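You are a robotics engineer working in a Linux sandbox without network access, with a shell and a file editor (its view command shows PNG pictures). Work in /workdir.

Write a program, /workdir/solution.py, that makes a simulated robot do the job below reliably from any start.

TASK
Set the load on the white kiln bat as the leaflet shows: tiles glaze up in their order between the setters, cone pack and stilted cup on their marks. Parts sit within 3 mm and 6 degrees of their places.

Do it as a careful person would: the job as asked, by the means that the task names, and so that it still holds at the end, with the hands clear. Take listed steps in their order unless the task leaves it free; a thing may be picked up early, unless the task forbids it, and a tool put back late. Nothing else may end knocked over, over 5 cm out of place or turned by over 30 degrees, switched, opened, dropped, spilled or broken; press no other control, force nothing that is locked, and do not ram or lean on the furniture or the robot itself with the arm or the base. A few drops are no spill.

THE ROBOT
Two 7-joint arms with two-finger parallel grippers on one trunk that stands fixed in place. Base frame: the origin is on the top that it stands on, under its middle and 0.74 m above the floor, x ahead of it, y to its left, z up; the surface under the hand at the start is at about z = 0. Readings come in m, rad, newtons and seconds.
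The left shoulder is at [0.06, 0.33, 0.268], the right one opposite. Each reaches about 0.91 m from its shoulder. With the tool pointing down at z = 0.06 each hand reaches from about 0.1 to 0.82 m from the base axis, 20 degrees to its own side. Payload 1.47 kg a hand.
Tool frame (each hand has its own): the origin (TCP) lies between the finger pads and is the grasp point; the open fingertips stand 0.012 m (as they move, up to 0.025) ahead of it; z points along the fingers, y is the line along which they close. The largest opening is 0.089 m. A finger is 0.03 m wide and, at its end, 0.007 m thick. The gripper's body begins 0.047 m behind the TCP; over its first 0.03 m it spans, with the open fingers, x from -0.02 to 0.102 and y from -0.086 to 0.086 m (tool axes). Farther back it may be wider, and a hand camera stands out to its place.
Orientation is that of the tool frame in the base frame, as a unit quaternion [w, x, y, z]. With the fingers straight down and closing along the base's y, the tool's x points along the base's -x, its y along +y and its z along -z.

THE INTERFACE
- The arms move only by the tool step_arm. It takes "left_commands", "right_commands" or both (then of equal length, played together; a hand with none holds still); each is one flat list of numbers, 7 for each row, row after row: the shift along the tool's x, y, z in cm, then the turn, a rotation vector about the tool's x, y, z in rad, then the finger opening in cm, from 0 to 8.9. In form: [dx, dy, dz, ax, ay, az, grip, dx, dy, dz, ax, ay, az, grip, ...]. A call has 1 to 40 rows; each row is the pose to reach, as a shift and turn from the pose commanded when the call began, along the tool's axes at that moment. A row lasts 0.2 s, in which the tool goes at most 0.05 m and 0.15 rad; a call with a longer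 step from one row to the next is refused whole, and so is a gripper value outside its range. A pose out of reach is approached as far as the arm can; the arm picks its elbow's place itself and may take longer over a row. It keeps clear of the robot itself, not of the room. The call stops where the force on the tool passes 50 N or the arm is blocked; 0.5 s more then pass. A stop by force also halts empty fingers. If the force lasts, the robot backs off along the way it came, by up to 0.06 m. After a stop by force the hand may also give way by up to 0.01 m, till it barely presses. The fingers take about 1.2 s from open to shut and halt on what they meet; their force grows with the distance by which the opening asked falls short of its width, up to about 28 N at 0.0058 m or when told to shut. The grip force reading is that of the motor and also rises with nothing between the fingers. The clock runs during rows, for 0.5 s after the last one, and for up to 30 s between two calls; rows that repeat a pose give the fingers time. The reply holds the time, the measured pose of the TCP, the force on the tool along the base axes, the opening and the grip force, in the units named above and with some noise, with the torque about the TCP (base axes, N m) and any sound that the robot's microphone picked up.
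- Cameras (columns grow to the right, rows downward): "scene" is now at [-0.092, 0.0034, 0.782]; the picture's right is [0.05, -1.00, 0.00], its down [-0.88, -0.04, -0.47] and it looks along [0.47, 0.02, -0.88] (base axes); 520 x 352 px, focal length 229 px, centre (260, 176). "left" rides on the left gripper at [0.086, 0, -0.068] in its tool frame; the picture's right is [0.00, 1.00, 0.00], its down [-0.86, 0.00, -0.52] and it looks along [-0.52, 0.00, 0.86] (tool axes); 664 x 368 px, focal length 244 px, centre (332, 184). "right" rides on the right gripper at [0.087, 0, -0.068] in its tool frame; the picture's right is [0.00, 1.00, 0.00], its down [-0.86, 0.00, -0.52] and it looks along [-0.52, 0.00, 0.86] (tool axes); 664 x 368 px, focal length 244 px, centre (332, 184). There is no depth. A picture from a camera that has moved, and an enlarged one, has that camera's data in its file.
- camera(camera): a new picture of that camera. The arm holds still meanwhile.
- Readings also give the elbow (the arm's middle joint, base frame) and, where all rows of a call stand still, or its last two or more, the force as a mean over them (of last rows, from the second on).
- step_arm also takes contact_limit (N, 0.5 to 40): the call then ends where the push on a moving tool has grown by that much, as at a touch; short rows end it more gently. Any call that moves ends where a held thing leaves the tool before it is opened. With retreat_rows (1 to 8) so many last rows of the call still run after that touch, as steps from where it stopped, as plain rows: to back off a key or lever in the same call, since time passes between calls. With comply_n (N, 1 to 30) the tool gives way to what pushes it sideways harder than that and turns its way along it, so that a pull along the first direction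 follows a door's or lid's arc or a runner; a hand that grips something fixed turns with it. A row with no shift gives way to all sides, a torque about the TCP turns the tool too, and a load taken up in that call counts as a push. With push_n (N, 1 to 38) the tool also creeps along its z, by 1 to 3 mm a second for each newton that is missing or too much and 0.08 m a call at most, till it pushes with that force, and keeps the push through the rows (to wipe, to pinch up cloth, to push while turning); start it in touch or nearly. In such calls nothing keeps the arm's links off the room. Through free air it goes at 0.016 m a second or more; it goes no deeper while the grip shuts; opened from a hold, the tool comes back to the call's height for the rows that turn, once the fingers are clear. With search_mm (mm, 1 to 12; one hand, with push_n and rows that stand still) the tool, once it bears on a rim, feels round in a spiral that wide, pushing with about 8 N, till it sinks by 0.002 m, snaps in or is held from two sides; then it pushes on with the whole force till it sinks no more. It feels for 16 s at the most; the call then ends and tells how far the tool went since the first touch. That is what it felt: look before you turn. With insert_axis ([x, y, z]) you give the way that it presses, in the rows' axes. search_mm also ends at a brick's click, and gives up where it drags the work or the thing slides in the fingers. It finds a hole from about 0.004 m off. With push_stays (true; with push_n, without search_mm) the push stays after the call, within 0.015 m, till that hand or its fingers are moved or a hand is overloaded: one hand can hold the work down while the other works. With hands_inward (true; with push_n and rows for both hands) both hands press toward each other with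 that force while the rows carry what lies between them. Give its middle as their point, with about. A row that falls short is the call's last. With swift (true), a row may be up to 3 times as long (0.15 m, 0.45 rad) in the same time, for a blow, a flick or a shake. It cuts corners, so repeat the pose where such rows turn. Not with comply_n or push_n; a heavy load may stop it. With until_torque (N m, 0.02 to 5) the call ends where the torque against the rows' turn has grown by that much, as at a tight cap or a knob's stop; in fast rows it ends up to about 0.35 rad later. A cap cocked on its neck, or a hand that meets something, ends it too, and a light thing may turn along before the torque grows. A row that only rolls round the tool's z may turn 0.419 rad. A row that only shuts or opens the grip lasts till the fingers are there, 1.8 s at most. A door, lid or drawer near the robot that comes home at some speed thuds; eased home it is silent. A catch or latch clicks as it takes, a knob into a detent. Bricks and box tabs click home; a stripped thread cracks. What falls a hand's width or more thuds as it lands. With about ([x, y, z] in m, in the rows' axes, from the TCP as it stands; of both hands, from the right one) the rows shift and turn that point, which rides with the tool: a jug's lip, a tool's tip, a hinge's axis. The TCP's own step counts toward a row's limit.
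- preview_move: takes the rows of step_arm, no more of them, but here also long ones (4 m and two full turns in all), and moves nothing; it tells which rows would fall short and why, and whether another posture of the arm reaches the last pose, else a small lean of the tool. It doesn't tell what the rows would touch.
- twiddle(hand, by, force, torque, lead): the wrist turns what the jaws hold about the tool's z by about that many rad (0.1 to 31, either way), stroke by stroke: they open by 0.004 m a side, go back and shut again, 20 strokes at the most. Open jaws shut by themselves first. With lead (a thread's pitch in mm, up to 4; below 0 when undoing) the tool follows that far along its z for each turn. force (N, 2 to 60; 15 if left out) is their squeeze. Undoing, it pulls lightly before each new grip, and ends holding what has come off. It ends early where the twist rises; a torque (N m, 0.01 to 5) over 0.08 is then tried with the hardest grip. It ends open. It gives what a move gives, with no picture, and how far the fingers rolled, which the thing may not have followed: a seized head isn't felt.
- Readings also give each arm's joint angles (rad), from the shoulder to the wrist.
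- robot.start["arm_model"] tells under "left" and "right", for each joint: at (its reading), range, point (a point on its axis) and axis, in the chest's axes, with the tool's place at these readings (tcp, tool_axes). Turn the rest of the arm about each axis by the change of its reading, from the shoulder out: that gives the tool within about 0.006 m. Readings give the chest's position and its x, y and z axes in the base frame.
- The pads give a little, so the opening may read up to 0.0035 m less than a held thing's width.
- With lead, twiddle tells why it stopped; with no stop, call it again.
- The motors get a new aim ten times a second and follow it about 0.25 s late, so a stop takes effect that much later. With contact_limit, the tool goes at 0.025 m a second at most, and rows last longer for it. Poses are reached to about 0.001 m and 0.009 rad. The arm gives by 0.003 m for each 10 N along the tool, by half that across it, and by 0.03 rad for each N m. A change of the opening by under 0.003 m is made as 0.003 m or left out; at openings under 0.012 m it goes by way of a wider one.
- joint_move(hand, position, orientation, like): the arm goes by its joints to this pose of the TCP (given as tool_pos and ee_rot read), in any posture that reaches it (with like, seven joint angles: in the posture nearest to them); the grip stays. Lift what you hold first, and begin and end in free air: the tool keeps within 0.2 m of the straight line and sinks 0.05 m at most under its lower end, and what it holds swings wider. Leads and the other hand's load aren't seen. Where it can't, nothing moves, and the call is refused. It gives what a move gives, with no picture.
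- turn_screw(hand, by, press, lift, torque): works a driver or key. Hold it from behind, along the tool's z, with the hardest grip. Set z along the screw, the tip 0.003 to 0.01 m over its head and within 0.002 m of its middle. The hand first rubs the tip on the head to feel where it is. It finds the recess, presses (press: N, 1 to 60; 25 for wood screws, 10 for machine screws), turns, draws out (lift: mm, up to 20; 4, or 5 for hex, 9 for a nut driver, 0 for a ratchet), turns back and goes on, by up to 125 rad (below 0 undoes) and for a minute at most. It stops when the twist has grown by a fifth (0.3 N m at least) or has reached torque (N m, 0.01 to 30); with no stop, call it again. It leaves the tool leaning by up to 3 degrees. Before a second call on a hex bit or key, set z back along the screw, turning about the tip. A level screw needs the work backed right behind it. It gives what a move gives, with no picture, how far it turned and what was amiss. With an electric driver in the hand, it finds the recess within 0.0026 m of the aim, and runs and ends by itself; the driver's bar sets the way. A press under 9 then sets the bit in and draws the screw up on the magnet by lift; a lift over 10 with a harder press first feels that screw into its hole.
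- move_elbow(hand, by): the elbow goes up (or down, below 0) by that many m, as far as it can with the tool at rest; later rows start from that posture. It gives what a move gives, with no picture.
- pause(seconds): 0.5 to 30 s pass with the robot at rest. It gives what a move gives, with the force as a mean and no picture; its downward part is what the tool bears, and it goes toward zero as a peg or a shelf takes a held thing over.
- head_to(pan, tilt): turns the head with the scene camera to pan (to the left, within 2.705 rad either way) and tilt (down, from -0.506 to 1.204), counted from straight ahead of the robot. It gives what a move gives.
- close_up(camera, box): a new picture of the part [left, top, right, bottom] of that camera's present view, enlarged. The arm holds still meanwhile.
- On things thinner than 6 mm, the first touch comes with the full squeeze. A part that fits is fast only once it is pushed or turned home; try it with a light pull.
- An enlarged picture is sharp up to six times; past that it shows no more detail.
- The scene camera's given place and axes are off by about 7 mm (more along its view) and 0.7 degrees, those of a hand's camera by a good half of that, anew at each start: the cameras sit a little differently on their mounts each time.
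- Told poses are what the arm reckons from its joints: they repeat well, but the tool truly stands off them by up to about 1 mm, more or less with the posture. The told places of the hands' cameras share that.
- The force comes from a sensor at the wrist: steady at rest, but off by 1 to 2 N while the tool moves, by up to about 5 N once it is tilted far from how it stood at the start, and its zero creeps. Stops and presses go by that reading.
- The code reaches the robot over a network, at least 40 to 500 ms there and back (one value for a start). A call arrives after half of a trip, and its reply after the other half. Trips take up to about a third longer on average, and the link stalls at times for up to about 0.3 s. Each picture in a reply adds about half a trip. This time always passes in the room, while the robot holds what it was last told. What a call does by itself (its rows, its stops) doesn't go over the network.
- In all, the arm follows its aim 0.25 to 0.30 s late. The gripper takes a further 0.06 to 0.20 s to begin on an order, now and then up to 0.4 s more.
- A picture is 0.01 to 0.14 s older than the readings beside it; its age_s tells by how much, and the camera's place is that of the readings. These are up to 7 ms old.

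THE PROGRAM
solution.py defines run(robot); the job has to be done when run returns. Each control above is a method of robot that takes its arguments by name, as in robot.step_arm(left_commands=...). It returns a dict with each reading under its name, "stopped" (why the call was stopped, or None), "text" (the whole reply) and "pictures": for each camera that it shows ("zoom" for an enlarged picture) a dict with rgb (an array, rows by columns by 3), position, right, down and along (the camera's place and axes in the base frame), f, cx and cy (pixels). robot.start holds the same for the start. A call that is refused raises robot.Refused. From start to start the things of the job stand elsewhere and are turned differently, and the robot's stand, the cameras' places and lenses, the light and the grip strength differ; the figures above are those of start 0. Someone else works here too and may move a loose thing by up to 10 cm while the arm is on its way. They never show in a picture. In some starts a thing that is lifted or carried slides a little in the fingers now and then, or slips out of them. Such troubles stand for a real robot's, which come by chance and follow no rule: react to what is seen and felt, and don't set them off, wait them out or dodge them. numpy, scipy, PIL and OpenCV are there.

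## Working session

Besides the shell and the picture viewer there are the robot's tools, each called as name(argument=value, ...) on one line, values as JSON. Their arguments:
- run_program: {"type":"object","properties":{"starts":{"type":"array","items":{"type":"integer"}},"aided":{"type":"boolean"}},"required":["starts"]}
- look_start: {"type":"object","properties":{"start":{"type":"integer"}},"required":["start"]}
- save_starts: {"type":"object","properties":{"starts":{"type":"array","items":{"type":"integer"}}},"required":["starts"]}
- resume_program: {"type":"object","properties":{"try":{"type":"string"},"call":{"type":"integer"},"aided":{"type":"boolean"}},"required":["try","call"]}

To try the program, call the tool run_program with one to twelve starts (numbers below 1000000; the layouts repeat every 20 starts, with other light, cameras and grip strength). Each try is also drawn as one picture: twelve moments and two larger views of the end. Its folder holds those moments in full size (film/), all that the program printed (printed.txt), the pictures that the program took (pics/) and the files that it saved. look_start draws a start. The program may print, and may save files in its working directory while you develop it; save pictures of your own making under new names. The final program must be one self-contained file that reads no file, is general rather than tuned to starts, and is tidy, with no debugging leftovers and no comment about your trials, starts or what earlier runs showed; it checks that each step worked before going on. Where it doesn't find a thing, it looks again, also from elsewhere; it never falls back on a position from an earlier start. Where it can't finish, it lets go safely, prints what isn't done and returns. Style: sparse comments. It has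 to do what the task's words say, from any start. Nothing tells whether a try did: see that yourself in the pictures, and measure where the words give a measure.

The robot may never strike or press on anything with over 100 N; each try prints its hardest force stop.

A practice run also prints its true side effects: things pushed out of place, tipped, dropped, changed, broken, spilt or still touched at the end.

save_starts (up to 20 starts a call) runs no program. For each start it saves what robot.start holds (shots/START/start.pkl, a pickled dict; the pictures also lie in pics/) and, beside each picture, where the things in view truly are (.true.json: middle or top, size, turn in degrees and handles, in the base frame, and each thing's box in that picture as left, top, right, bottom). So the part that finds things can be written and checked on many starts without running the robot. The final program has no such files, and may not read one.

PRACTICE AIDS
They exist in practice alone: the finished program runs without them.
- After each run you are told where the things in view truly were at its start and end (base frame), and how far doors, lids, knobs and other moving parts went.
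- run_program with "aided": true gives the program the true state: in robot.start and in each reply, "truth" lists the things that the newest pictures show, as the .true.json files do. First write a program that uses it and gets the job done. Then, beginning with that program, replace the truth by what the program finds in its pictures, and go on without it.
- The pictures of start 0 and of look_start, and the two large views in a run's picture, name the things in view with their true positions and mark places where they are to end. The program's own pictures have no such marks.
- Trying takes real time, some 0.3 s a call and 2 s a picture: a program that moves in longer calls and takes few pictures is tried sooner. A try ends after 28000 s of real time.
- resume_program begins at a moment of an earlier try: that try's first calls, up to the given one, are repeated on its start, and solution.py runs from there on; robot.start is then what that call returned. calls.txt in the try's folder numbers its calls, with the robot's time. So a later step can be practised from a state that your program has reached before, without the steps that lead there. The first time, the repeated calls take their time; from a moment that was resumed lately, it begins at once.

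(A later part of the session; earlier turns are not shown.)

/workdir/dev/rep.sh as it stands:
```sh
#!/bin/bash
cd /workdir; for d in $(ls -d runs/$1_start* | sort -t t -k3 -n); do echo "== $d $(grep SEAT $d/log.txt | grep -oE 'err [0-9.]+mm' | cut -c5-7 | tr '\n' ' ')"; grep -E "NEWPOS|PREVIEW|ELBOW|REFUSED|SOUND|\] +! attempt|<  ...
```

```bash
cd /workdir; sed -n 328,362p dev/p5_job.py; cat dev/x_log.py
```

```text
            if quality > 0.65 and not alike(T, thing.pose, 2 * MM, 3 * DEG):
                thing.pose = T

    def measure(self, arm, thing):
        """Looks closely at the thing from where the hand is; forgets it if it is not there."""
        view, blinds = arm.around(thing.corners), self.blinds(thing)
        heights = [thing.pose[2, 3]] + self.heights(thing.part)
        T, quality = settle(view, thing.part, thing.pose, heights, blinds)
        if quality < 0.7:
            for rough, _ in detect(view, thing.part, near(thing.pose, 0.03), heights[:1], blinds=blinds)[:1]:
                T, quality = best([(T, quality), settle(view, thing.part, rough, heights, blinds)])
        if quality < SURE:
            self.forget(thing)
            raise Mishap(f'the {thing.part.name} is not where it was')
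        thing.pose = T

    # ------------------------------------------------------------ planning

    def stations(self, thing, pose):
        """For each grasp, the part's turns at this pose that leave the hand room, with opening and cost."""
        part = thing.part
        floor = apply(pose, part.cloud)[:, 2].min() + MM
        boxes = [(B, half) for B, half in self.boxes(thing) + self.leaflet_boxes()
                 if B[2, 3] + abs(B[2, :3]) @ half > floor and apart(B, pose) - norm(half) < 0.15]
        table = []
        for grasp, _ in grasps(part):
            table.append([])
            for turn in part.turns():
                tool = pose @ turn @ grasp
                for spare, cost in ((16 * MM, 0), (9 * MM, 3)):
                    hand = apply(tool, hand_cloud(part.width + spare))
                    room = clearance(hand, boxes)
                    if room > 1.5 * MM and hand[:, 2].min() > floor:
                        crowding = (max(10 * MM - room, 0) / (4 * MM)) ** 2
                        table[-1].append((turn, tool, part.width + spare, cost + crowding))


# ---- development logging
import pickle, time, traceback
_LOG=open('log.txt','w'); _REC=[]; _ST=dict(call=0,t=0.0,depth=0,truth=None,job=None)
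def _say(*a):
    print(f"[{_ST['call']:3d} {_ST['t']:6.1f}]"+'  '*_ST['depth'],*a,file=_LOG,flush=True)
def _show(T): return 'None' if T is None else f"({T[0,3]*1e3:.1f},{T[1,3]*1e3:.1f},{T[2,3]*1e3:.1f} y{yaw_of(T)/DEG:.1f} t{np.arccos(min(1,abs(T[2,2])))/DEG:.1f})"
def _v(T): return str(np.round(untwist(T)*[1e3,1e3,1e3,57.3,57.3,57.3],1).tolist())
_KN={}
def _moves(truth):
    job=_ST['job']
    for t in truth:
        if not any(w in t['name'] for w in ('bat','tile','cone','stilt','cup','leaflet','board')) or 'centre' not in t: continue
        c=np.array(t['centre']); old=_KN.setdefault(t['name'],[])
        if any(norm(c-o)<.004 for o in old): continue
        held=job and job.load and (job.load.part.name.split()[0] in t['name'])
        if old and not held and (len(old)>=3 or 'setter' not in t['name']) and c[2]<.2: _say('NEWPOS',t['name'],np.round(c*1e3).astype(int).tolist(),t.get('yaw'),'tilt',t.get('tilt'))
        old.append(c)
class _Robot:
    def __init__(s,r): s._r=r; s.start=r.start; s.Refused=r.Refused; s._seen={}
    def __getattr__(s,n):
        f=getattr(s._r,n)
        def g(**k):
            _ST['call']+=1
            try: r=f(**k)
            except s.Refused as e: _say('REFUSED',n,str(e)[:200]); _ST['call']-=0; raise
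            _ST['t']=r.get('time_s',_ST['t'])
            for p in (r.get('pictures') or {}).values(): p['call']=_ST['call']
            tx=r.get('text','')
            if n=='preview_move' and 'short' in tx: _say('PREVIEW',tx[:230])
            if n in('move_elbow','joint_move'): _say('ELBOW',n,np.round(r[k['hand']+'_joint angles'],1).tolist(),r['stopped'])
            for ln in tx.split('\n'):
                if 'sound' in ln.lower() or 'heard' in ln.lower(): _say('SOUND',ln[:200])
            if r.get('truth'): _ST['truth']=r['truth']; _REC.append(('truth',_ST['call'],r['truth'])); _moves(r['truth'])
            return r
        return g
_V=View.__init__
def _vi(s,pic,*a,**k): _V(s,pic,*a,**k); s.call=pic.get('call',0)
View.__init__=_vi
_fit=fit
def fit(view,part,T,give=LEVEL,reach=5*MM,blinds=()):
    R=_fit(view,part,T,give,reach,blinds)
    _REC.append(('fit',view.call,part.name,view.T,view.blinds+list(blinds),T,np.array(give),reach,R))
    return R
_play=Arm.play
def _p(s,poses,**o):
    why=_play(s,poses,**o)
    _say(f"{s.name[0]} {len(poses)}r->{_show(poses[-1])} lag{_v(inv(poses[-1])@s.pose)} gap{s.gap*1e3:.1f} F{np.round(s.read('force'),1).tolist()}",o or '',('STOP '+str(why)[:90]) if why else '', np.round(s.read('joint angles'),1).tolist() if len(poses)>14 or why else '')
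    return why
Arm.play=_p
def _arg(a):
    if isinstance(a,Thing): return a.part.name+_show(a.pose)
    if isinstance(a,Step): return a.part.name+' step'
    if isinstance(a,Arm): return a.name
    if isinstance(a,Plan): return f"plan({a.arm.name} c{a.cost:.1f} G{_show(a.grasp)} o{np.round(np.array(a.opening)*1e3)} {yaw_of(a.at_pick)/DEG:.0f}->{yaw_of(a.at_goal)/DEG:.0f})"
    if isinstance(a,np.ndarray) and a.shape==(4,4): return _show(a)
    if isinstance(a,View): return f'pic{a.call}'
    if isinstance(a,(list,tuple)): return '['+' '.join(map(_arg,a))+']'
    if isinstance(a,float): return f'{a:.4f}'
    return str(a)
def _trace(name,after=None,enter=True):
    f=getattr(Job,name)
    def g(s,*a,**k):
        _ST['job']=s
        if enter: _say('>',name,*map(_arg,a))
        pre=dict(grip=s.load and s.load.grip,n=len(_REC),poses={id(t):t.pose for t in s.things}); t0=time.process_time()
        _ST['depth']+=1
        try: r=f(s,*a,**k)
        except Exception as e:
            _ST['depth']-=1; _say('!',name,repr(e)[:200]); raise
        _ST['depth']-=1
        x=after(s,a,r,pre) if after else ''
        if r is not None or x: _say('<',name,_arg(r) if r is not None else '',x,f'cpu{time.process_time()-t0:.1f}' if time.process_time()-t0>1 else '')
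        return r
    setattr(Job,name,g)
def _qs(pre): return 'q'+','.join(f'{r[-1][1]:.2f}' for r in _REC[pre['n']:] if r[0]=='fit')[:60]
def _tr(thing):
    c=[t for t in (_ST['truth'] or []) if thing.part.name.split()[0] in t['name'].replace('tile setter','setter').replace('three point ','') and ('unfired tile' in t['name'])==(thing.part in TILES.values()) and 'load' not in t['name']]
    if not c: return ''
    t=min(c,key=lambda t:norm(np.array(t['centre'])-thing.pose[:3,3])); return f" TRUE{np.round(np.array(t['centre'])*1e3).astype(int).tolist()} y{t.get('yaw')} t{t.get('tilt')}"
_trace('find_bat_and_leaflet',lambda s,a,r,p:_arg(s.bat)+' leaf'+_show(s.leaflet))
_trace('calibrate',lambda s,a,r,p:_v(a[0].fix)+_arg(s.bat)+_qs(p))
_trace('align_scene',lambda s,a,r,p:_v(s.scene.fix)+_show(s.leaflet),False)
_trace('hunt',lambda s,a,r,p:_arg(s.loose())+' missing '+str([m.name for m in s.missing()]))
_trace('refresh',lambda s,a,r,p:' '.join(f"{_arg(t)}+{apart(t.pose,p['poses'][id(t)])*1e3:.0f}" for t in a[1] if apart(t.pose,p['poses'][id(t)])>.004),False)
_trace('measure',lambda s,a,r,p:_arg(a[1])+_qs(p)+_tr(a[1]),False)
_trace('sight_bat',lambda s,a,r,p:_qs(p),False)
_trace('sight_place',lambda s,a,r,p:_qs(p),False)
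_trace('regauge',lambda s,a,r,p:_qs(p)+' free'+_v(inv(s.load.arm.pose@inv(p['grip']))@[r for r in _REC[p['n']:] if r[0]=='fit'][0][-1][0]@s.load.bias)+' used'+_v(p['grip']@inv(s.load.grip))+_show(s.load.pose)+_tr(s.load.thing),False)
_trace('approach'); _trace('detour'); _trace('recover'); _trace('lower',enter=False); _trace('attempt'); _trace('review')
_trace('pick',lambda s,a,r,p:_qs(p)+' grip'+_v(a[1].grasp@inv(s.load.grip))+' bias'+_v(s.load.bias),False)
_trace('inspect',lambda s,a,r,p:' '.join('SEAT '+t.part.name+_show(t.thing.seat)+' err %.1fmm %.1fdeg'%tuple(np.divide(t.error(t.thing.seat),(MM,DEG))) for t in a[1]),False)
_run=run
def run(robot):
    t0=time.time()
    try: _run(_Robot(robot))
    except Exception: print(traceback.format_exc()[-1500:])
    print(f"calls {_ST['call']} sim {_ST['t']:.0f}s real {time.time()-t0:.0f}s")
    pickle.dump(_REC,open('rec.pkl','wb'))
```

```bash
cd /workdir; dev/rep.sh 011 200; ls runs
```

```text
== runs/011_start2 0.5 0.8 0.4 0.7 0.4 0.4 0.3 0.4 0.8 0.4 0.7 0.4 0.7 
[ 40  101.0]     < refresh  green tile(453.2,253.7,12.0 y1.4 t0.0)+10 
== runs/011_start3 0.4 0.8 0.3 0.8 0.9 0.4 0.5 0.3 0.5 0.5 0.9 0.5 0.7 
[ 81  168.4]     NEWPOS tile setter [387, 275, 35] 21.0 tilt 0
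[ 82  168.4]     < refresh  setter(387.5,275.2,18.0 y21.0 t0.0)+55 
[107  206.2] ! attempt Mishap('it slipped out of the fingers')
[198  355.4]     PREVIEW right hand would fall short: row 9, 10, 11, 12, 13, 14, 15, 16, 17, 18, 19, 20, 21, 22, 23, 24, 25, 26, 27, 28, 29, 30, 31, 32, 33, 34, 35, 36, 37, 38, 39, 40 (row 9: joint 2,
[199  355.4]     PREVIEW right hand would fall short: row 9, 10, 11, 12, 13, 14, 15, 16, 17, 18, 19, 20, 21, 22, 23, 24, 25, 26, 27, 28, 29, 30, 31, 32, 33, 34, 35, 36, 37, 38, 39, 40 (row 9: joint 2,
[200  355.4]     PREVIEW right hand would fall short: row 22, 23, 24, 25, 26, 27, 28, 29, 30, 31, 32, 33, 34, 35, 36, 37, 38, 39, 40 (row 22: joint 7 at its end (1 is at the shoulder); short by 0.004 
[201  355.4]     PREVIEW right hand would fall short: row 8, 9, 10, 11, 12, 13, 14, 15, 16, 17, 18, 19, 20, 21, 22, 23, 24, 25, 26, 27 (row 8: joint 2, 7 at its end (1 is at the shoulder); short by 0.
[226  406.9] ELBOW move_elbow [-0.4, -0.3, -0.3, 2.1, -0.1, 1.4, -1.5] None
== runs/011_start5 1.0 0.5 0.7 0.5 0.4 0.7 0.3 0.4 0.1 0.1 0.7 0.3 0.3 
== runs/011_start6 0.2 0.5 0.3 0.9 0.3 0.5 1.1 0.6 0.3 0.6 1.5 0.8 0.2 
[ 81  159.8]     NEWPOS tile setter [367, 264, 35] -20.0 tilt 0
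[ 82  159.8]     < refresh  setter(366.4,264.3,18.0 y159.7 t0.0)+51 
== runs/011_start8 0.5 0.8 0.9 0.6 0.2 0.3 0.5 0.3 0.5 0.7 0.8 0.4 1.1 
[189  358.9]     PREVIEW right hand would fall short: row 9, 10, 11, 12, 13, 14, 15, 16, 17, 18, 19, 20, 21, 22, 23, 24, 25, 26, 27, 28, 29, 30, 31, 32, 33, 34, 35, 36, 37, 38, 39, 40 (row 9: joint 2,
[190  358.9]     PREVIEW right hand would fall short: row 9, 10, 11, 12, 13, 14, 15, 16, 17, 18, 19, 20, 21, 22, 23, 24, 25, 26, 27, 28, 29, 30, 31, 32, 33, 34, 35, 36, 37, 38, 39, 40 (row 9: joint 2,
[191  358.9]     PREVIEW right hand would fall short: row 23, 24, 25, 26, 27, 28, 29, 30, 31, 32, 33, 34, 35, 36, 37, 38, 39, 40 (row 23: joint 2, 7 at its end (1 is at the shoulder); short by 0.008 m
== runs/011_start10 1.0 0.8 0.4 0.8 0.2 0.8 0.3 0.3 0.0 0.2 0.5 0.3 0.3 
[ 48  114.3]     < refresh  green tile(435.4,81.2,12.0 y0.7 t0.0)+10 
[106  222.0] ! attempt Mishap('it slipped out of the fingers')
[141  290.3]   < lower False  
== runs/011_start12 0.8 0.5 0.4 0.5 0.5 0.4 0.3 0.4 0.7 0.8 0.7 0.4 1.0 
[186  332.6]     PREVIEW right hand would fall short: row 9, 10, 11, 12, 13, 14, 15, 16, 17, 18, 19, 20, 21, 22, 23, 24, 25, 26, 27, 28, 29, 30, 31, 32, 33, 34, 35, 36, 37, 38, 39, 40 (row 9: joint 2,
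[187  332.6]     PREVIEW right hand would fall short: row 9, 10, 11, 12, 13, 14, 15, 16, 17, 18, 19, 20, 21, 22, 23, 24, 25, 26, 27, 28, 29, 30, 31, 32, 33, 34, 35, 36, 37, 38, 39, 40 (row 9: joint 2,
[188  332.6]     PREVIEW right hand would fall short: row 10, 11, 12, 13, 14, 15, 16, 17, 18, 19, 20, 21, 22, 23, 24, 25, 26, 27, 28, 29, 30, 31, 32, 33, 34, 35, 36, 37, 38, 39, 40 (row 10: joint 2, 7
[189  332.6]     PREVIEW right hand would fall short: row 24, 25, 26, 27, 28, 29, 30, 31, 32, 33, 34, 35, 36, 37, 38, 39, 40 (row 24: joint 2, 7 at its end (1 is at the shoulder); short by 0.008 m and
[190  332.6]     PREVIEW right hand would fall short: row 8, 9, 10, 11, 12, 13, 14, 15, 16, 17, 18, 19, 20, 21, 22, 23, 24, 25, 26, 27 (row 8: joint 2, 7 at its end (1 is at the shoulder); short by 0.
== runs/011_start13 1.0 0.7 0.2 0.7 0.3 0.5 0.1 0.4 0.7 0.4 0.6 0.2 0.5 
[ 79  155.6]     PREVIEW left hand would fall short: row 36, 37, 38, 39, 40 (row 36: joint 2, 7 at its end (1 is at the shoulder); short by 0.009 m and 0.0 rad; another posture of the arm reaches the 
[148  268.2]     PREVIEW left hand would fall short: row 9, 10, 11, 12, 13, 14, 15, 16, 17, 18, 19, 20 (row 9: joint 7 at its end (1 is at the shoulder); short by 0.001 m and 0.105 rad; another postur
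002_start1
003_start0
004_start0
005_start0
006_start18
006_start4
006_start7
007_start0
008_start0
008_start14
008_start17
008_start18
009_start18
010_start1
010_start11
010_start18
010_start4
010_start7
010_start9
011_start10
011_start12
011_start13
011_start2
011_start3
011_start5
011_start6
011_start8
```

run_program(starts=[35,36,39,20,34,37,38,27,21,31])

```text
start 35: the program ran to its end; ended at 368 s after 205 calls; force stops 0; side effects: none; picture: runs/012_start35/film.png
truly, at the start (base frame, m): test kiln bat middle [0.248, 0.03, 0.022], turned -89.0 degrees; blue unfired tile middle [0.39, -0.088, 0.026], turned -89.0 degrees; tile setter middle [0.227, 0.269, 0.035], turned -85.0 degrees; yellow unfired tile middle [0.389, -0.008, 0.026], turned -89.0 degrees; tile setter middle [0.357, 0.282, 0.035], turned -95.0 degrees; green unfired tile middle [0.386, 0.152, 0.026], turned -89.0 degrees; tile setter middle [0.237, -0.211, 0.035], turned -84.0 degrees; pink unfired tile middle [0.387, 0.072, 0.026], turned -89.0 degrees; witness cone pack middle [0.402, -0.172, 0.041], turned -89.0 degrees; three point stilt middle [0.333, -0.174, 0.02], turned -89.0 degrees; teal unfired cup middle [0.381, -0.258, 0.036], turned -89.0 degrees; kiln load leaflet middle [0.584, 0.116, 0.133], turned -87.0 degrees; kiln load ware board middle [0.3, 0.031, 0.01], turned -89.0 degrees; blue towel middle [0.327, 0.491, 0.019], its own corners [[0.384, 0.573, 0.001], [0.434, 0.426, 0.002], [0.338, 0.416, 0.029], [0.213, 0.531, 0.001]], 25% lying open; teal t-shirt middle [0.268, -0.465, 0.035], its own corners (two of the hem, then the upper outer ends) [[0.188, -0.459, 0.002], [0.267, -0.439, 0.001], [0.286, -0.563, 0.001], [0.208, -0.391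, 0.003]], the middle of its top edge [0.361, -0.517, 0.002], 18% lying open
truly, at the end (base frame, m): test kiln bat middle [0.248, 0.03, 0.022], turned -89.0 degrees; blue unfired tile middle [0.247, 0.085, 0.034], turned -89.0 degrees; tile setter middle [0.247, 0.085, 0.045], turned -89.0 degrees; yellow unfired tile middle [0.247, 0.084, 0.07], turned -89.0 degrees; tile setter middle [0.247, 0.084, 0.081], turned -89.0 degrees; green unfired tile middle [0.248, 0.085, 0.106], turned -89.0 degrees; tile setter middle [0.248, 0.084, 0.117], turned -89.0 degrees; pink unfired tile middle [0.248, 0.084, 0.142], turned -89.0 degrees; witness cone pack middle [0.286, -0.038, 0.057], turned -89.0 degrees; three point stilt middle [0.231, -0.04, 0.036], turned -89.0 degrees; teal unfired cup middle [0.226, -0.039, 0.067], turned -88.0 degrees; blue towel middle [0.327, 0.491, 0.019], its own corners [[0.384, 0.573, 0.001], [0.434, 0.426, 0.002], [0.338, 0.416, 0.029], [0.213, 0.531, 0.001]], 25% lying open; teal t-shirt middle [0.268, -0.465, 0.035], its own corners (two of the hem, then the upper outer ends) [[0.188, -0.459, 0.002], [0.267, -0.439, 0.001], [0.286, -0.563, 0.001], [0.208, -0.391, 0.003]], the middle of its top edge [0.361, -0.517, 0.002], 18% lying open; folded teal t-shirt middle [0.105, -0.718, 0.031], turned -89.0 degrees; folded teal t-shirt middle [0.114, -0.713, 0.01], turned -91.0 degrees
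The load is set.
calls 205 sim 368s real 187s

start 36: the program ran to its end; ended at 359 s after 205 calls; force stops 0; side effects: none; picture: runs/012_start36/film.png
truly, at the start (base frame, m): test kiln bat middle [0.285, 0.035, 0.022], turned -86.0 degrees; blue unfired tile middle [0.434, -0.074, 0.026], turned -86.0 degrees; tile setter middle [0.247, 0.25, 0.035], turned 136.0 degrees; yellow unfired tile middle [0.428, 0.005, 0.026], turned -86.0 degrees; tile setter middle [0.38, 0.293, 0.035], turned -92.0 degrees; green unfired tile middle [0.416, 0.165, 0.026], turned -86.0 degrees; tile setter middle [0.288, -0.206, 0.035], turned -81.0 degrees; pink unfired tile middle [0.422, 0.085, 0.026], turned -86.0 degrees; witness cone pack middle [0.45, -0.158, 0.041], turned -86.0 degrees; three point stilt middle [0.382, -0.164, 0.02], turned -86.0 degrees; teal unfired cup middle [0.434, -0.245, 0.036], turned -86.0 degrees; kiln load leaflet middle [0.617, 0.026, 0.133], turned -87.0 degrees; kiln load ware board middle [0.337, 0.039, 0.01], turned -86.0 degrees; blue towel middle [0.377, 0.491, 0.019], its own corners [[0.434, 0.573, 0.001], [0.484, 0.426, 0.002], [0.388, 0.416, 0.029], [0.263, 0.531, 0.001]], 25% lying open; teal t-shirt middle [0.318, -0.465, 0.035], its own corners (two of the hem, then the upper outer ends) [[0.238, -0.459, 0.002], [0.317, -0.439, 0.001], [0.336, -0.563, 0.001], [0.258, -0.392, 0.003]], the middle of its top edge [0.411, -0.517, 0.002], 18% lying open
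truly, at the end (base frame, m): test kiln bat middle [0.285, 0.035, 0.022], turned -86.0 degrees; blue unfired tile middle [0.281, 0.089, 0.034], turned -86.0 degrees; tile setter middle [0.281, 0.09, 0.045], turned 94.0 degrees; yellow unfired tile middle [0.281, 0.089, 0.07], turned -85.0 degrees; tile setter middle [0.281, 0.089, 0.081], turned -86.0 degrees; green unfired tile middle [0.281, 0.09, 0.106], turned -86.0 degrees; tile setter middle [0.281, 0.089, 0.117], turned -86.0 degrees; pink unfired tile middle [0.281, 0.089, 0.142], turned -86.0 degrees; witness cone pack middle [0.326, -0.03, 0.057], turned -85.0 degrees; three point stilt middle [0.271, -0.036, 0.036], turned -86.0 degrees; teal unfired cup middle [0.267, -0.036, 0.067], turned -96.0 degrees; teal t-shirt middle [0.318, -0.465, 0.035], its own corners (two of the hem, then the upper outer ends) [[0.238, -0.459, 0.002], [0.317, -0.439, 0.001], [0.336, -0.563, 0.001], [0.258, -0.392, 0.003]], the middle of its top edge [0.411, -0.517, 0.002], 18% lying open; blue towel middle [0.377, 0.491, 0.019], its own corners [[0.434, 0.573, 0.001], [0.484, 0.426, 0.002], [0.388, 0.416, 0.029], [0.263, 0.531, 0.001]], 25% lying open; folded teal t-shirt middle [0.155, -0.718, 0.031], turned -89.0 degrees; folded teal t-shirt middle [0.163, -0.713, 0.01], turned -91.0 degrees
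The load is set.
calls 205 sim 359s real 186s

start 39: the program ran to its end; ended at 468 s after 215 calls; force stops 0; side effects: none; picture: runs/012_start39/film.png
truly, at the start (base frame, m): test kiln bat middle [0.29, 0.021, 0.022], turned -87.0 degrees; blue unfired tile middle [0.436, -0.091, 0.026], turned -87.0 degrees; tile setter middle [0.26, 0.259, 0.035], turned -83.0 degrees; yellow unfired tile middle [0.432, -0.011, 0.026], turned -87.0 degrees; tile setter middle [0.389, 0.277, 0.035], turned -93.0 degrees; green unfired tile middle [0.423, 0.149, 0.026], turned -87.0 degrees; tile setter middle [0.287, -0.22, 0.035], turned -82.0 degrees; pink unfired tile middle [0.427, 0.069, 0.026], turned -87.0 degrees; witness cone pack middle [0.471, -0.178, 0.041], turned 132.0 degrees; three point stilt middle [0.382, -0.179, 0.02], turned -87.0 degrees; teal unfired cup middle [0.433, -0.262, 0.036], turned -87.0 degrees; kiln load leaflet middle [0.626, 0.023, 0.133], turned -87.0 degrees; kiln load ware board middle [0.342, 0.024, 0.01], turned -87.0 degrees; teal t-shirt middle [0.318, -0.465, 0.035], its own corners (two of the hem, then the upper outer ends) [[0.238, -0.459, 0.002], [0.317, -0.439, 0.001], [0.336, -0.563, 0.001], [0.258, -0.391, 0.003]], the middle of its top edge [0.411, -0.517, 0.002], 18% lying open
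truly, at the end (base frame, m): test kiln bat middle [0.29, 0.021, 0.022], turned -87.0 degrees; blue unfired tile middle [0.286, 0.076, 0.034], turned -87.0 degrees; tile setter middle [0.287, 0.075, 0.045], turned -87.0 degrees; yellow unfired tile middle [0.287, 0.075, 0.07], turned -86.0 degrees; tile setter middle [0.287, 0.076, 0.081], turned -87.0 degrees; green unfired tile middle [0.287, 0.075, 0.106], turned -87.0 degrees; tile setter middle [0.286, 0.075, 0.117], turned -87.0 degrees; pink unfired tile middle [0.286, 0.076, 0.142], turned -87.0 degrees; witness cone pack middle [0.33, -0.046, 0.057], turned -87.0 degrees; three point stilt middle [0.273, -0.048, 0.036], turned -87.0 degrees; teal unfired cup middle [0.27, -0.049, 0.067], turned -83.0 degrees; teal t-shirt middle [0.318, -0.465, 0.035], its own corners (two of the hem, then the upper outer ends) [[0.238, -0.459, 0.002], [0.317, -0.439, 0.001], [0.336, -0.563, 0.001], [0.258, -0.391, 0.003]], the middle of its top edge [0.411, -0.517, 0.002], 18% lying open; blue towel middle [0.377, 0.491, 0.019], its own corners [[0.434, 0.573, 0.001], [0.484, 0.426, 0.002], [0.388, 0.416, 0.029], [0.263, 0.531, 0.001]], 25% lying open; folded teal t-shirt middle [0.155, -0.718, 0.031], turned -89.0 degrees; folded teal t-shirt middle [0.164, -0.713, 0.01], turned -91.0 degrees
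load: the pink tile sits 2.7 mm and 1.7 degrees off
The load is set.
calls 215 sim 468s real 223s

start 20: the program ran to its end; ended at 427 s after 205 calls; force stops 0; side effects: none; picture: runs/012_start20/film.png
truly, at the start (base frame, m): test kiln bat middle [0.257, 0.033, 0.022], turned -92.0 degrees; blue unfired tile middle [0.393, -0.091, 0.026], turned -92.0 degrees; tile setter middle [0.248, 0.274, 0.035], turned -88.0 degrees; yellow unfired tile middle [0.395, -0.011, 0.026], turned -92.0 degrees; tile setter middle [0.389, 0.292, 0.035], turned -177.0 degrees; green unfired tile middle [0.4, 0.149, 0.026], turned -92.0 degrees; tile setter middle [0.234, -0.206, 0.035], turned -87.0 degrees; pink unfired tile middle [0.398, 0.069, 0.026], turned -92.0 degrees; witness cone pack middle [0.401, -0.176, 0.041], turned -92.0 degrees; three point stilt middle [0.332, -0.174, 0.02], turned -92.0 degrees; teal unfired cup middle [0.375, -0.26, 0.036], turned -92.0 degrees; kiln load leaflet middle [0.581, 0.011, 0.133], turned -89.0 degrees; kiln load ware board middle [0.309, 0.032, 0.01], turned -92.0 degrees; blue towel middle [0.327, 0.491, 0.019], its own corners [[0.384, 0.573, 0.001], [0.434, 0.426, 0.002], [0.338, 0.416, 0.029], [0.213, 0.531, 0.001]], 25% lying open; teal t-shirt middle [0.268, -0.465, 0.035], its own corners (two of the hem, then the upper outer ends) [[0.188, -0.459, 0.002], [0.267, -0.439, 0.001], [0.286, -0.563, 0.001], [0.208, -0.392, 0.003]], the middle of its top edge [0.361, -0.517, 0.002], 18% lying open
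truly, at the end (base frame, m): test kiln bat middle [0.257, 0.033, 0.022], turned -92.0 degrees; blue unfired tile middle [0.258, 0.087, 0.034], turned -92.0 degrees; tile setter middle [0.259, 0.088, 0.045], turned -92.0 degrees; yellow unfired tile middle [0.258, 0.088, 0.07], turned -91.0 degrees; tile setter middle [0.259, 0.088, 0.081], turned 88.0 degrees; green unfired tile middle [0.259, 0.089, 0.106], turned -92.0 degrees; tile setter middle [0.259, 0.087, 0.117], turned -92.0 degrees; pink unfired tile middle [0.259, 0.088, 0.142], turned -92.0 degrees; witness cone pack middle [0.291, -0.036, 0.057], turned -91.0 degrees; three point stilt middle [0.235, -0.035, 0.036], turned -92.0 degrees; teal unfired cup middle [0.231, -0.034, 0.067], turned -94.0 degrees; blue towel middle [0.327, 0.491, 0.019], its own corners [[0.384, 0.573, 0.001], [0.434, 0.426, 0.002], [0.338, 0.416, 0.029], [0.213, 0.531, 0.001]], 25% lying open; teal t-shirt middle [0.268, -0.465, 0.035], its own corners (two of the hem, then the upper outer ends) [[0.188, -0.459, 0.002], [0.267, -0.439, 0.001], [0.286, -0.563, 0.001], [0.208, -0.392, 0.003]], the middle of its top edge [0.361, -0.517, 0.002], 18% lying open; folded teal t-shirt middle [0.105, -0.718, 0.031], turned -89.0 degrees; folded teal t-shirt middle [0.113, -0.713, 0.01], turned -91.0 degrees
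The load is set.
calls 205 sim 426s real 203s

start 34: the program ran to its end; ended at 446 s after 209 calls; force stops 0; side effects: none; picture: runs/012_start34/film.png
truly, at the start (base frame, m): test kiln bat middle [0.282, 0.135, 0.022], turned 116.0 degrees; blue unfired tile middle [0.439, 0.011, 0.026], turned -89.0 degrees; tile setter middle [0.277, 0.368, 0.035], turned -85.0 degrees; yellow unfired tile middle [0.438, 0.091, 0.026], turned -89.0 degrees; tile setter middle [0.398, 0.423, 0.035], turned 79.0 degrees; green unfired tile middle [0.435, 0.251, 0.026], turned -89.0 degrees; tile setter middle [0.286, -0.112, 0.035], turned -84.0 degrees; pink unfired tile middle [0.437, 0.171, 0.026], turned -89.0 degrees; witness cone pack middle [0.451, -0.074, 0.041], turned -89.0 degrees; three point stilt middle [0.382, -0.075, 0.02], turned -89.0 degrees; teal unfired cup middle [0.429, -0.159, 0.036], turned -89.0 degrees; blue towel middle [0.377, 0.591, 0.019], its own corners [[0.434, 0.673, 0.001], [0.484, 0.526, 0.002], [0.388, 0.516, 0.029], [0.263, 0.631, 0.001]], 25% lying open; kiln load ware board middle [0.349, 0.129, 0.01], turned -89.0 degrees; kiln load leaflet middle [0.631, 0.13, 0.133], turned -86.0 degrees; teal t-shirt middle [0.318, -0.365, 0.035], its own corners (two of the hem, then the upper outer ends) [[0.238, -0.359, 0.002], [0.317, -0.339, 0.001], [0.336, -0.463, 0.001], [0.258, -0.292, 0.003]], the middle of its top edge [0.411, -0.417, 0.002], 18% lying open
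truly, at the end (base frame, m): test kiln bat middle [0.282, 0.135, 0.022], turned 116.0 degrees; blue unfired tile middle [0.306, 0.085, 0.034], turned -64.0 degrees; tile setter middle [0.307, 0.085, 0.081], turned -64.0 degrees; yellow unfired tile middle [0.307, 0.085, 0.07], turned -64.0 degrees; tile setter middle [0.306, 0.085, 0.117], turned 116.0 degrees; green unfired tile middle [0.307, 0.086, 0.106], turned -64.0 degrees; tile setter middle [0.307, 0.086, 0.045], turned -64.0 degrees; pink unfired tile middle [0.307, 0.086, 0.142], turned -64.0 degrees; witness cone pack middle [0.221, 0.18, 0.057], turned 117.0 degrees; three point stilt middle [0.278, 0.205, 0.036], turned -124.0 degrees; teal unfired cup middle [0.275, 0.209, 0.067], turned -73.0 degrees; blue towel middle [0.377, 0.591, 0.019], its own corners [[0.434, 0.673, 0.001], [0.484, 0.526, 0.002], [0.388, 0.516, 0.029], [0.263, 0.631, 0.001]], 25% lying open; folded teal t-shirt middle [0.155, -0.618, 0.031], turned -89.0 degrees; teal t-shirt middle [0.318, -0.365, 0.035], its own corners (two of the hem, then the upper outer ends) [[0.238, -0.359, 0.002], [0.317, -0.339, 0.001], [0.336, -0.463, 0.001], [0.258, -0.292, 0.003]], the middle of its top edge [0.411, -0.417, 0.002], 18% lying open; folded teal t-shirt middle [0.163, -0.613, 0.01], turned -91.0 degrees
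The load is set.
calls 209 sim 446s real 212s

start 37: the program ran to its end; ended at 397 s after 218 calls; force stops 0; side effects: none; picture: runs/012_start37/film.png
truly, at the start (base frame, m): test kiln bat middle [0.25, 0.015, 0.022], turned -91.0 degrees; blue unfired tile middle [0.387, -0.108, 0.026], turned -91.0 degrees; tile setter middle [0.238, 0.255, 0.035], turned -87.0 degrees; yellow unfired tile middle [0.389, -0.028, 0.026], turned -91.0 degrees; tile setter middle [0.38, 0.304, 0.035], turned 20.0 degrees; green unfired tile middle [0.392, 0.132, 0.026], turned -91.0 degrees; tile setter middle [0.229, -0.225, 0.035], turned -86.0 degrees; pink unfired tile middle [0.39, 0.052, 0.026], turned -91.0 degrees; witness cone pack middle [0.393, -0.175, 0.041], turned -5.0 degrees; three point stilt middle [0.327, -0.192, 0.02], turned -91.0 degrees; teal unfired cup middle [0.388, -0.286, 0.036], turned 44.0 degrees; kiln load leaflet middle [0.554, -0.002, 0.133], turned -91.0 degrees; kiln load ware board middle [0.302, 0.014, 0.01], turned -91.0 degrees; teal t-shirt middle [0.268, -0.465, 0.035], its own corners (two of the hem, then the upper outer ends) [[0.188, -0.459, 0.002], [0.267, -0.439, 0.001], [0.286, -0.563, 0.001], [0.208, -0.391, 0.003]], the middle of its top edge [0.361, -0.517, 0.002], 18% lying open
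truly, at the end (base frame, m): test kiln bat middle [0.25, 0.015, 0.022], turned -91.0 degrees; blue unfired tile middle [0.251, 0.069, 0.034], turned -91.0 degrees; tile setter middle [0.251, 0.071, 0.045], turned -91.0 degrees; yellow unfired tile middle [0.251, 0.07, 0.07], turned -91.0 degrees; tile setter middle [0.251, 0.069, 0.081], turned -91.0 degrees; green unfired tile middle [0.251, 0.07, 0.106], turned -91.0 degrees; tile setter middle [0.251, 0.069, 0.117], turned -91.0 degrees; pink unfired tile middle [0.251, 0.07, 0.142], turned -91.0 degrees; witness cone pack middle [0.284, -0.056, 0.057], turned -92.0 degrees; three point stilt middle [0.229, -0.054, 0.036], turned -91.0 degrees; teal unfired cup middle [0.225, -0.053, 0.067], turned 47.0 degrees; blue towel middle [0.327, 0.491, 0.019], its own corners [[0.384, 0.573, 0.001], [0.434, 0.426, 0.002], [0.338, 0.416, 0.029], [0.213, 0.531, 0.001]], 25% lying open; teal t-shirt middle [0.268, -0.465, 0.035], its own corners (two of the hem, then the upper outer ends) [[0.188, -0.459, 0.002], [0.267, -0.439, 0.001], [0.286, -0.563, 0.001], [0.208, -0.391, 0.003]], the middle of its top edge [0.361, -0.517, 0.002], 18% lying open; folded teal t-shirt middle [0.105, -0.718, 0.031], turned -89.0 degrees; folded teal t-shirt middle [0.114, -0.713, 0.01], turned -91.0 degrees
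setter: it slipped out of the fingers
The load is set.
calls 218 sim 397s real 205s

start 38: the program ran to its end; ended at 540 s after 262 calls; force stops 0; side effects: none; picture: runs/012_start38/film.png
truly, at the start (base frame, m): test kiln bat middle [0.233, 0.12, 0.022], turned -88.0 degrees; blue unfired tile middle [0.377, 0.005, 0.026], turned -88.0 degrees; tile setter middle [0.208, 0.359, 0.035], turned -84.0 degrees; yellow unfired tile middle [0.374, 0.085, 0.026], turned -88.0 degrees; tile setter middle [0.338, 0.414, 0.035], turned 27.0 degrees; green unfired tile middle [0.368, 0.245, 0.026], turned -88.0 degrees; tile setter middle [0.225, -0.121, 0.035], turned -83.0 degrees; pink unfired tile middle [0.371, 0.165, 0.026], turned -88.0 degrees; witness cone pack middle [0.39, -0.08, 0.041], turned -88.0 degrees; three point stilt middle [0.321, -0.082, 0.02], turned -88.0 degrees; teal unfired cup middle [0.382, -0.166, 0.036], turned -82.0 degrees; blue towel middle [0.327, 0.591, 0.019], its own corners [[0.384, 0.673, 0.001], [0.434, 0.526, 0.002], [0.338, 0.516, 0.029], [0.213, 0.631, 0.001]], 25% lying open; kiln load leaflet middle [0.576, 0.212, 0.133], turned -88.0 degrees; kiln load ware board middle [0.285, 0.122, 0.01], turned -88.0 degrees
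truly, at the end (base frame, m): test kiln bat middle [0.232, 0.12, 0.022], turned -88.0 degrees; blue unfired tile middle [0.231, 0.174, 0.034], turned -88.0 degrees; tile setter middle [0.23, 0.174, 0.045], turned 92.0 degrees; yellow unfired tile middle [0.231, 0.175, 0.07], turned -88.0 degrees; tile setter middle [0.23, 0.174, 0.081], turned -88.0 degrees; green unfired tile middle [0.231, 0.174, 0.106], turned -88.0 degrees; tile setter middle [0.231, 0.174, 0.117], turned -88.0 degrees; pink unfired tile middle [0.23, 0.174, 0.142], turned -88.0 degrees; witness cone pack middle [0.271, 0.052, 0.057], turned -87.0 degrees; teal unfired cup middle [0.212, 0.05, 0.067], turned -95.0 degrees; blue towel middle [0.327, 0.591, 0.019], its own corners [[0.384, 0.673, 0.001], [0.434, 0.526, 0.002], [0.338, 0.516, 0.029], [0.213, 0.631, 0.001]], 25% lying open; teal t-shirt middle [0.268, -0.365, 0.035], its own corners (two of the hem, then the upper outer ends) [[0.188, -0.359, 0.002], [0.267, -0.339, 0.001], [0.286, -0.463, 0.001], [0.208, -0.292, 0.003]], the middle of its top edge [0.361, -0.417, 0.002], 18% lying open; folded teal t-shirt middle [0.105, -0.618, 0.031], turned -89.0 degrees; folded teal t-shirt middle [0.113, -0.613, 0.01], turned -91.0 degrees
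blue tile: it slipped out of the fingers
setter: it slipped out of the fingers
The load is set.
calls 262 sim 540s real 252s

start 27: the program ran to its end; ended at 440 s after 209 calls; force stops 0; side effects: none; picture: runs/012_start27/film.png
truly, at the start (base frame, m): test kiln bat middle [0.234, 0.031, 0.022], turned -89.0 degrees; blue unfired tile middle [0.377, -0.085, 0.026], turned -89.0 degrees; tile setter middle [0.198, 0.282, 0.035], turned 82.0 degrees; yellow unfired tile middle [0.375, -0.005, 0.026], turned -89.0 degrees; tile setter middle [0.342, 0.284, 0.035], turned -95.0 degrees; green unfired tile middle [0.371, 0.155, 0.026], turned -89.0 degrees; tile setter middle [0.224, -0.209, 0.035], turned -84.0 degrees; pink unfired tile middle [0.373, 0.075, 0.026], turned -89.0 degrees; witness cone pack middle [0.389, -0.17, 0.041], turned -89.0 degrees; three point stilt middle [0.321, -0.172, 0.02], turned -89.0 degrees; teal unfired cup middle [0.368, -0.256, 0.036], turned -89.0 degrees; kiln load leaflet middle [0.569, -0.022, 0.133], turned -91.0 degrees; kiln load ware board middle [0.286, 0.032, 0.01], turned -89.0 degrees; teal t-shirt middle [0.268, -0.465, 0.035], its own corners (two of the hem, then the upper outer ends) [[0.188, -0.459, 0.002], [0.267, -0.439, 0.001], [0.286, -0.563, 0.001], [0.208, -0.392, 0.003]], the middle of its top edge [0.361, -0.517, 0.002], 18% lying open
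truly, at the end (base frame, m): test kiln bat middle [0.234, 0.031, 0.022], turned -89.0 degrees; blue unfired tile middle [0.233, 0.085, 0.034], turned -89.0 degrees; tile setter middle [0.233, 0.086, 0.045], turned 91.0 degrees; yellow unfired tile middle [0.233, 0.085, 0.07], turned -89.0 degrees; tile setter middle [0.233, 0.086, 0.081], turned -89.0 degrees; green unfired tile middle [0.233, 0.086, 0.106], turned -89.0 degrees; tile setter middle [0.233, 0.086, 0.117], turned -89.0 degrees; pink unfired tile middle [0.233, 0.086, 0.142], turned -89.0 degrees; witness cone pack middle [0.272, -0.036, 0.057], turned -88.0 degrees; three point stilt middle [0.216, -0.038, 0.036], turned -88.0 degrees; teal unfired cup middle [0.212, -0.038, 0.067], turned -87.0 degrees; blue towel middle [0.327, 0.491, 0.019], its own corners [[0.384, 0.573, 0.001], [0.434, 0.426, 0.002], [0.338, 0.416, 0.029], [0.213, 0.531, 0.001]], 25% lying open; teal t-shirt middle [0.268, -0.465, 0.035], its own corners (two of the hem, then the upper outer ends) [[0.188, -0.459, 0.002], [0.267, -0.439, 0.001], [0.286, -0.563, 0.001], [0.208, -0.392, 0.003]], the middle of its top edge [0.361, -0.517, 0.002], 18% lying open; folded teal t-shirt middle [0.105, -0.718, 0.031], turned -89.0 degrees; folded teal t-shirt middle [0.113, -0.713, 0.01], turned -91.0 degrees
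The load is set.
calls 209 sim 440s real 210s

start 21: the program ran to its end; ended at 389 s after 205 calls; force stops 0; side effects: none; picture: runs/012_start21/film.png
truly, at the start (base frame, m): test kiln bat middle [0.249, 0.021, 0.022], turned -84.0 degrees; blue unfired tile middle [0.401, -0.083, 0.026], turned -84.0 degrees; tile setter middle [0.208, 0.258, 0.035], turned -80.0 degrees; yellow unfired tile middle [0.393, -0.004, 0.026], turned -84.0 degrees; tile setter middle [0.336, 0.282, 0.035], turned -90.0 degrees; green unfired tile middle [0.376, 0.155, 0.026], turned -84.0 degrees; tile setter middle [0.259, -0.219, 0.035], turned -79.0 degrees; pink unfired tile middle [0.384, 0.076, 0.026], turned -84.0 degrees; witness cone pack middle [0.421, -0.167, 0.041], turned -84.0 degrees; three point stilt middle [0.352, -0.174, 0.02], turned -84.0 degrees; teal unfired cup middle [0.407, -0.254, 0.036], turned -84.0 degrees; kiln load leaflet middle [0.59, 0.046, 0.133], turned -91.0 degrees; kiln load ware board middle [0.301, 0.027, 0.01], turned -84.0 degrees
truly, at the end (base frame, m): test kiln bat middle [0.249, 0.021, 0.022], turned -84.0 degrees; tile setter middle [0.243, 0.075, 0.045], turned -84.0 degrees; yellow unfired tile middle [0.244, 0.075, 0.07], turned -84.0 degrees; tile setter middle [0.244, 0.075, 0.081], turned -84.0 degrees; green unfired tile middle [0.244, 0.076, 0.106], turned -84.0 degrees; tile setter middle [0.244, 0.075, 0.117], turned -84.0 degrees; pink unfired tile middle [0.244, 0.075, 0.142], turned -84.0 degrees; witness cone pack middle [0.293, -0.043, 0.057], turned -84.0 degrees; three point stilt middle [0.238, -0.049, 0.036], turned -84.0 degrees; teal unfired cup middle [0.233, -0.05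, 0.067], turned -92.0 degrees; blue towel middle [0.327, 0.491, 0.019], its own corners [[0.384, 0.573, 0.001], [0.434, 0.426, 0.002], [0.338, 0.416, 0.029], [0.213, 0.531, 0.001]], 25% lying open; teal t-shirt middle [0.268, -0.465, 0.035], its own corners (two of the hem, then the upper outer ends) [[0.188, -0.459, 0.002], [0.267, -0.439, 0.001], [0.286, -0.563, 0.001], [0.208, -0.391, 0.003]], the middle of its top edge [0.361, -0.517, 0.002], 18% lying open; folded teal t-shirt middle [0.105, -0.718, 0.031], turned -89.0 degrees; folded teal t-shirt middle [0.114, -0.713, 0.01], turned -91.0 degrees
The load is set.
calls 205 sim 389s real 192s

start 31: the program ran to its end; ended at 276 s after 104 calls; force stops 0; side effects: none; picture: runs/012_start31/film.png
truly, at the start (base frame, m): test kiln bat middle [0.242, 0.018, 0.022], turned -89.0 degrees; blue unfired tile middle [0.384, -0.1, 0.026], turned -89.0 degrees; tile setter middle [0.222, 0.258, 0.035], turned -85.0 degrees; yellow unfired tile middle [0.383, -0.02, 0.026], turned -89.0 degrees; tile setter middle [0.351, 0.27, 0.035], turned -95.0 degrees; green unfired tile middle [0.38, 0.14, 0.026], turned -89.0 degrees; tile setter middle [0.23, -0.222, 0.035], turned -84.0 degrees; pink unfired tile middle [0.381, 0.06, 0.026], turned -89.0 degrees; witness cone pack middle [0.396, -0.184, 0.041], turned -89.0 degrees; three point stilt middle [0.327, -0.186, 0.02], turned -89.0 degrees; teal unfired cup middle [0.374, -0.27, 0.036], turned -89.0 degrees; kiln load leaflet middle [0.561, 0.059, 0.133], turned -89.0 degrees; kiln load ware board middle [0.294, 0.019, 0.01], turned -89.0 degrees; teal t-shirt middle [0.268, -0.465, 0.035], its own corners (two of the hem,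 then the upper outer ends) [[0.188, -0.459, 0.002], [0.267, -0.439, 0.001], [0.286, -0.563, 0.001], [0.208, -0.391, 0.003]], the middle of its top edge [0.361, -0.517, 0.002], 18% lying open
truly, at the end (base frame, m): test kiln bat middle [0.242, 0.018, 0.022], turned -89.0 degrees; blue unfired tile middle [0.384, -0.1, 0.026], turned -89.0 degrees; tile setter middle [0.222, 0.258, 0.035], turned -85.0 degrees; yellow unfired tile middle [0.383, -0.02, 0.026], turned -89.0 degrees; tile setter middle [0.351, 0.27, 0.035], turned -95.0 degrees; green unfired tile middle [0.38, 0.14, 0.026], turned -89.0 degrees; tile setter middle [0.23, -0.222, 0.035], turned -84.0 degrees; pink unfired tile middle [0.381, 0.06, 0.026], turned -89.0 degrees; witness cone pack middle [0.396, -0.184, 0.041], turned -89.0 degrees; three point stilt middle [0.327, -0.186, 0.02], turned -89.0 degrees; teal unfired cup middle [0.374, -0.27, 0.036], turned -89.0 degrees; blue towel middle [0.327, 0.491, 0.019], its own corners [[0.384, 0.573, 0.001], [0.434, 0.426, 0.002], [0.338, 0.416, 0.029], [0.213, 0.531, 0.001]], 25% lying open; teal t-shirt middle [0.268, -0.465, 0.035], its own corners (two of the hem, then the upper outer ends) [[0.188, -0.459, 0.002], [0.267, -0.439, 0.001], [0.286, -0.563, 0.001], [0.208, -0.391, 0.003]], the middle of its top edge [0.361, -0.517, 0.002], 18% lying open; folded teal t-shirt middle [0.105, -0.718, 0.031], turned -89.0 degrees; folded teal t-shirt middle [0.114, -0.713, 0.01], turned -91.0 degrees
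left camera: the views of the bat do not agree
left camera: the views of the bat do not agree
left camera: the views of the bat do not agree
left camera: the views of the bat do not agree
left camera: the views of the bat do not agree
left camera: the views of the bat do not agree
left camera: the views of the bat do not agree
left camera: the views of the bat do not agree
left camera: the views of the bat do not agree
left camera: the views of the bat do not agree
Stopped: gave up on the left camera. Not done: blue tile, setter, yellow tile, setter, green tile, setter, pink tile, cone pack, stilt, cup.
calls 104 sim 276s real 103s
```

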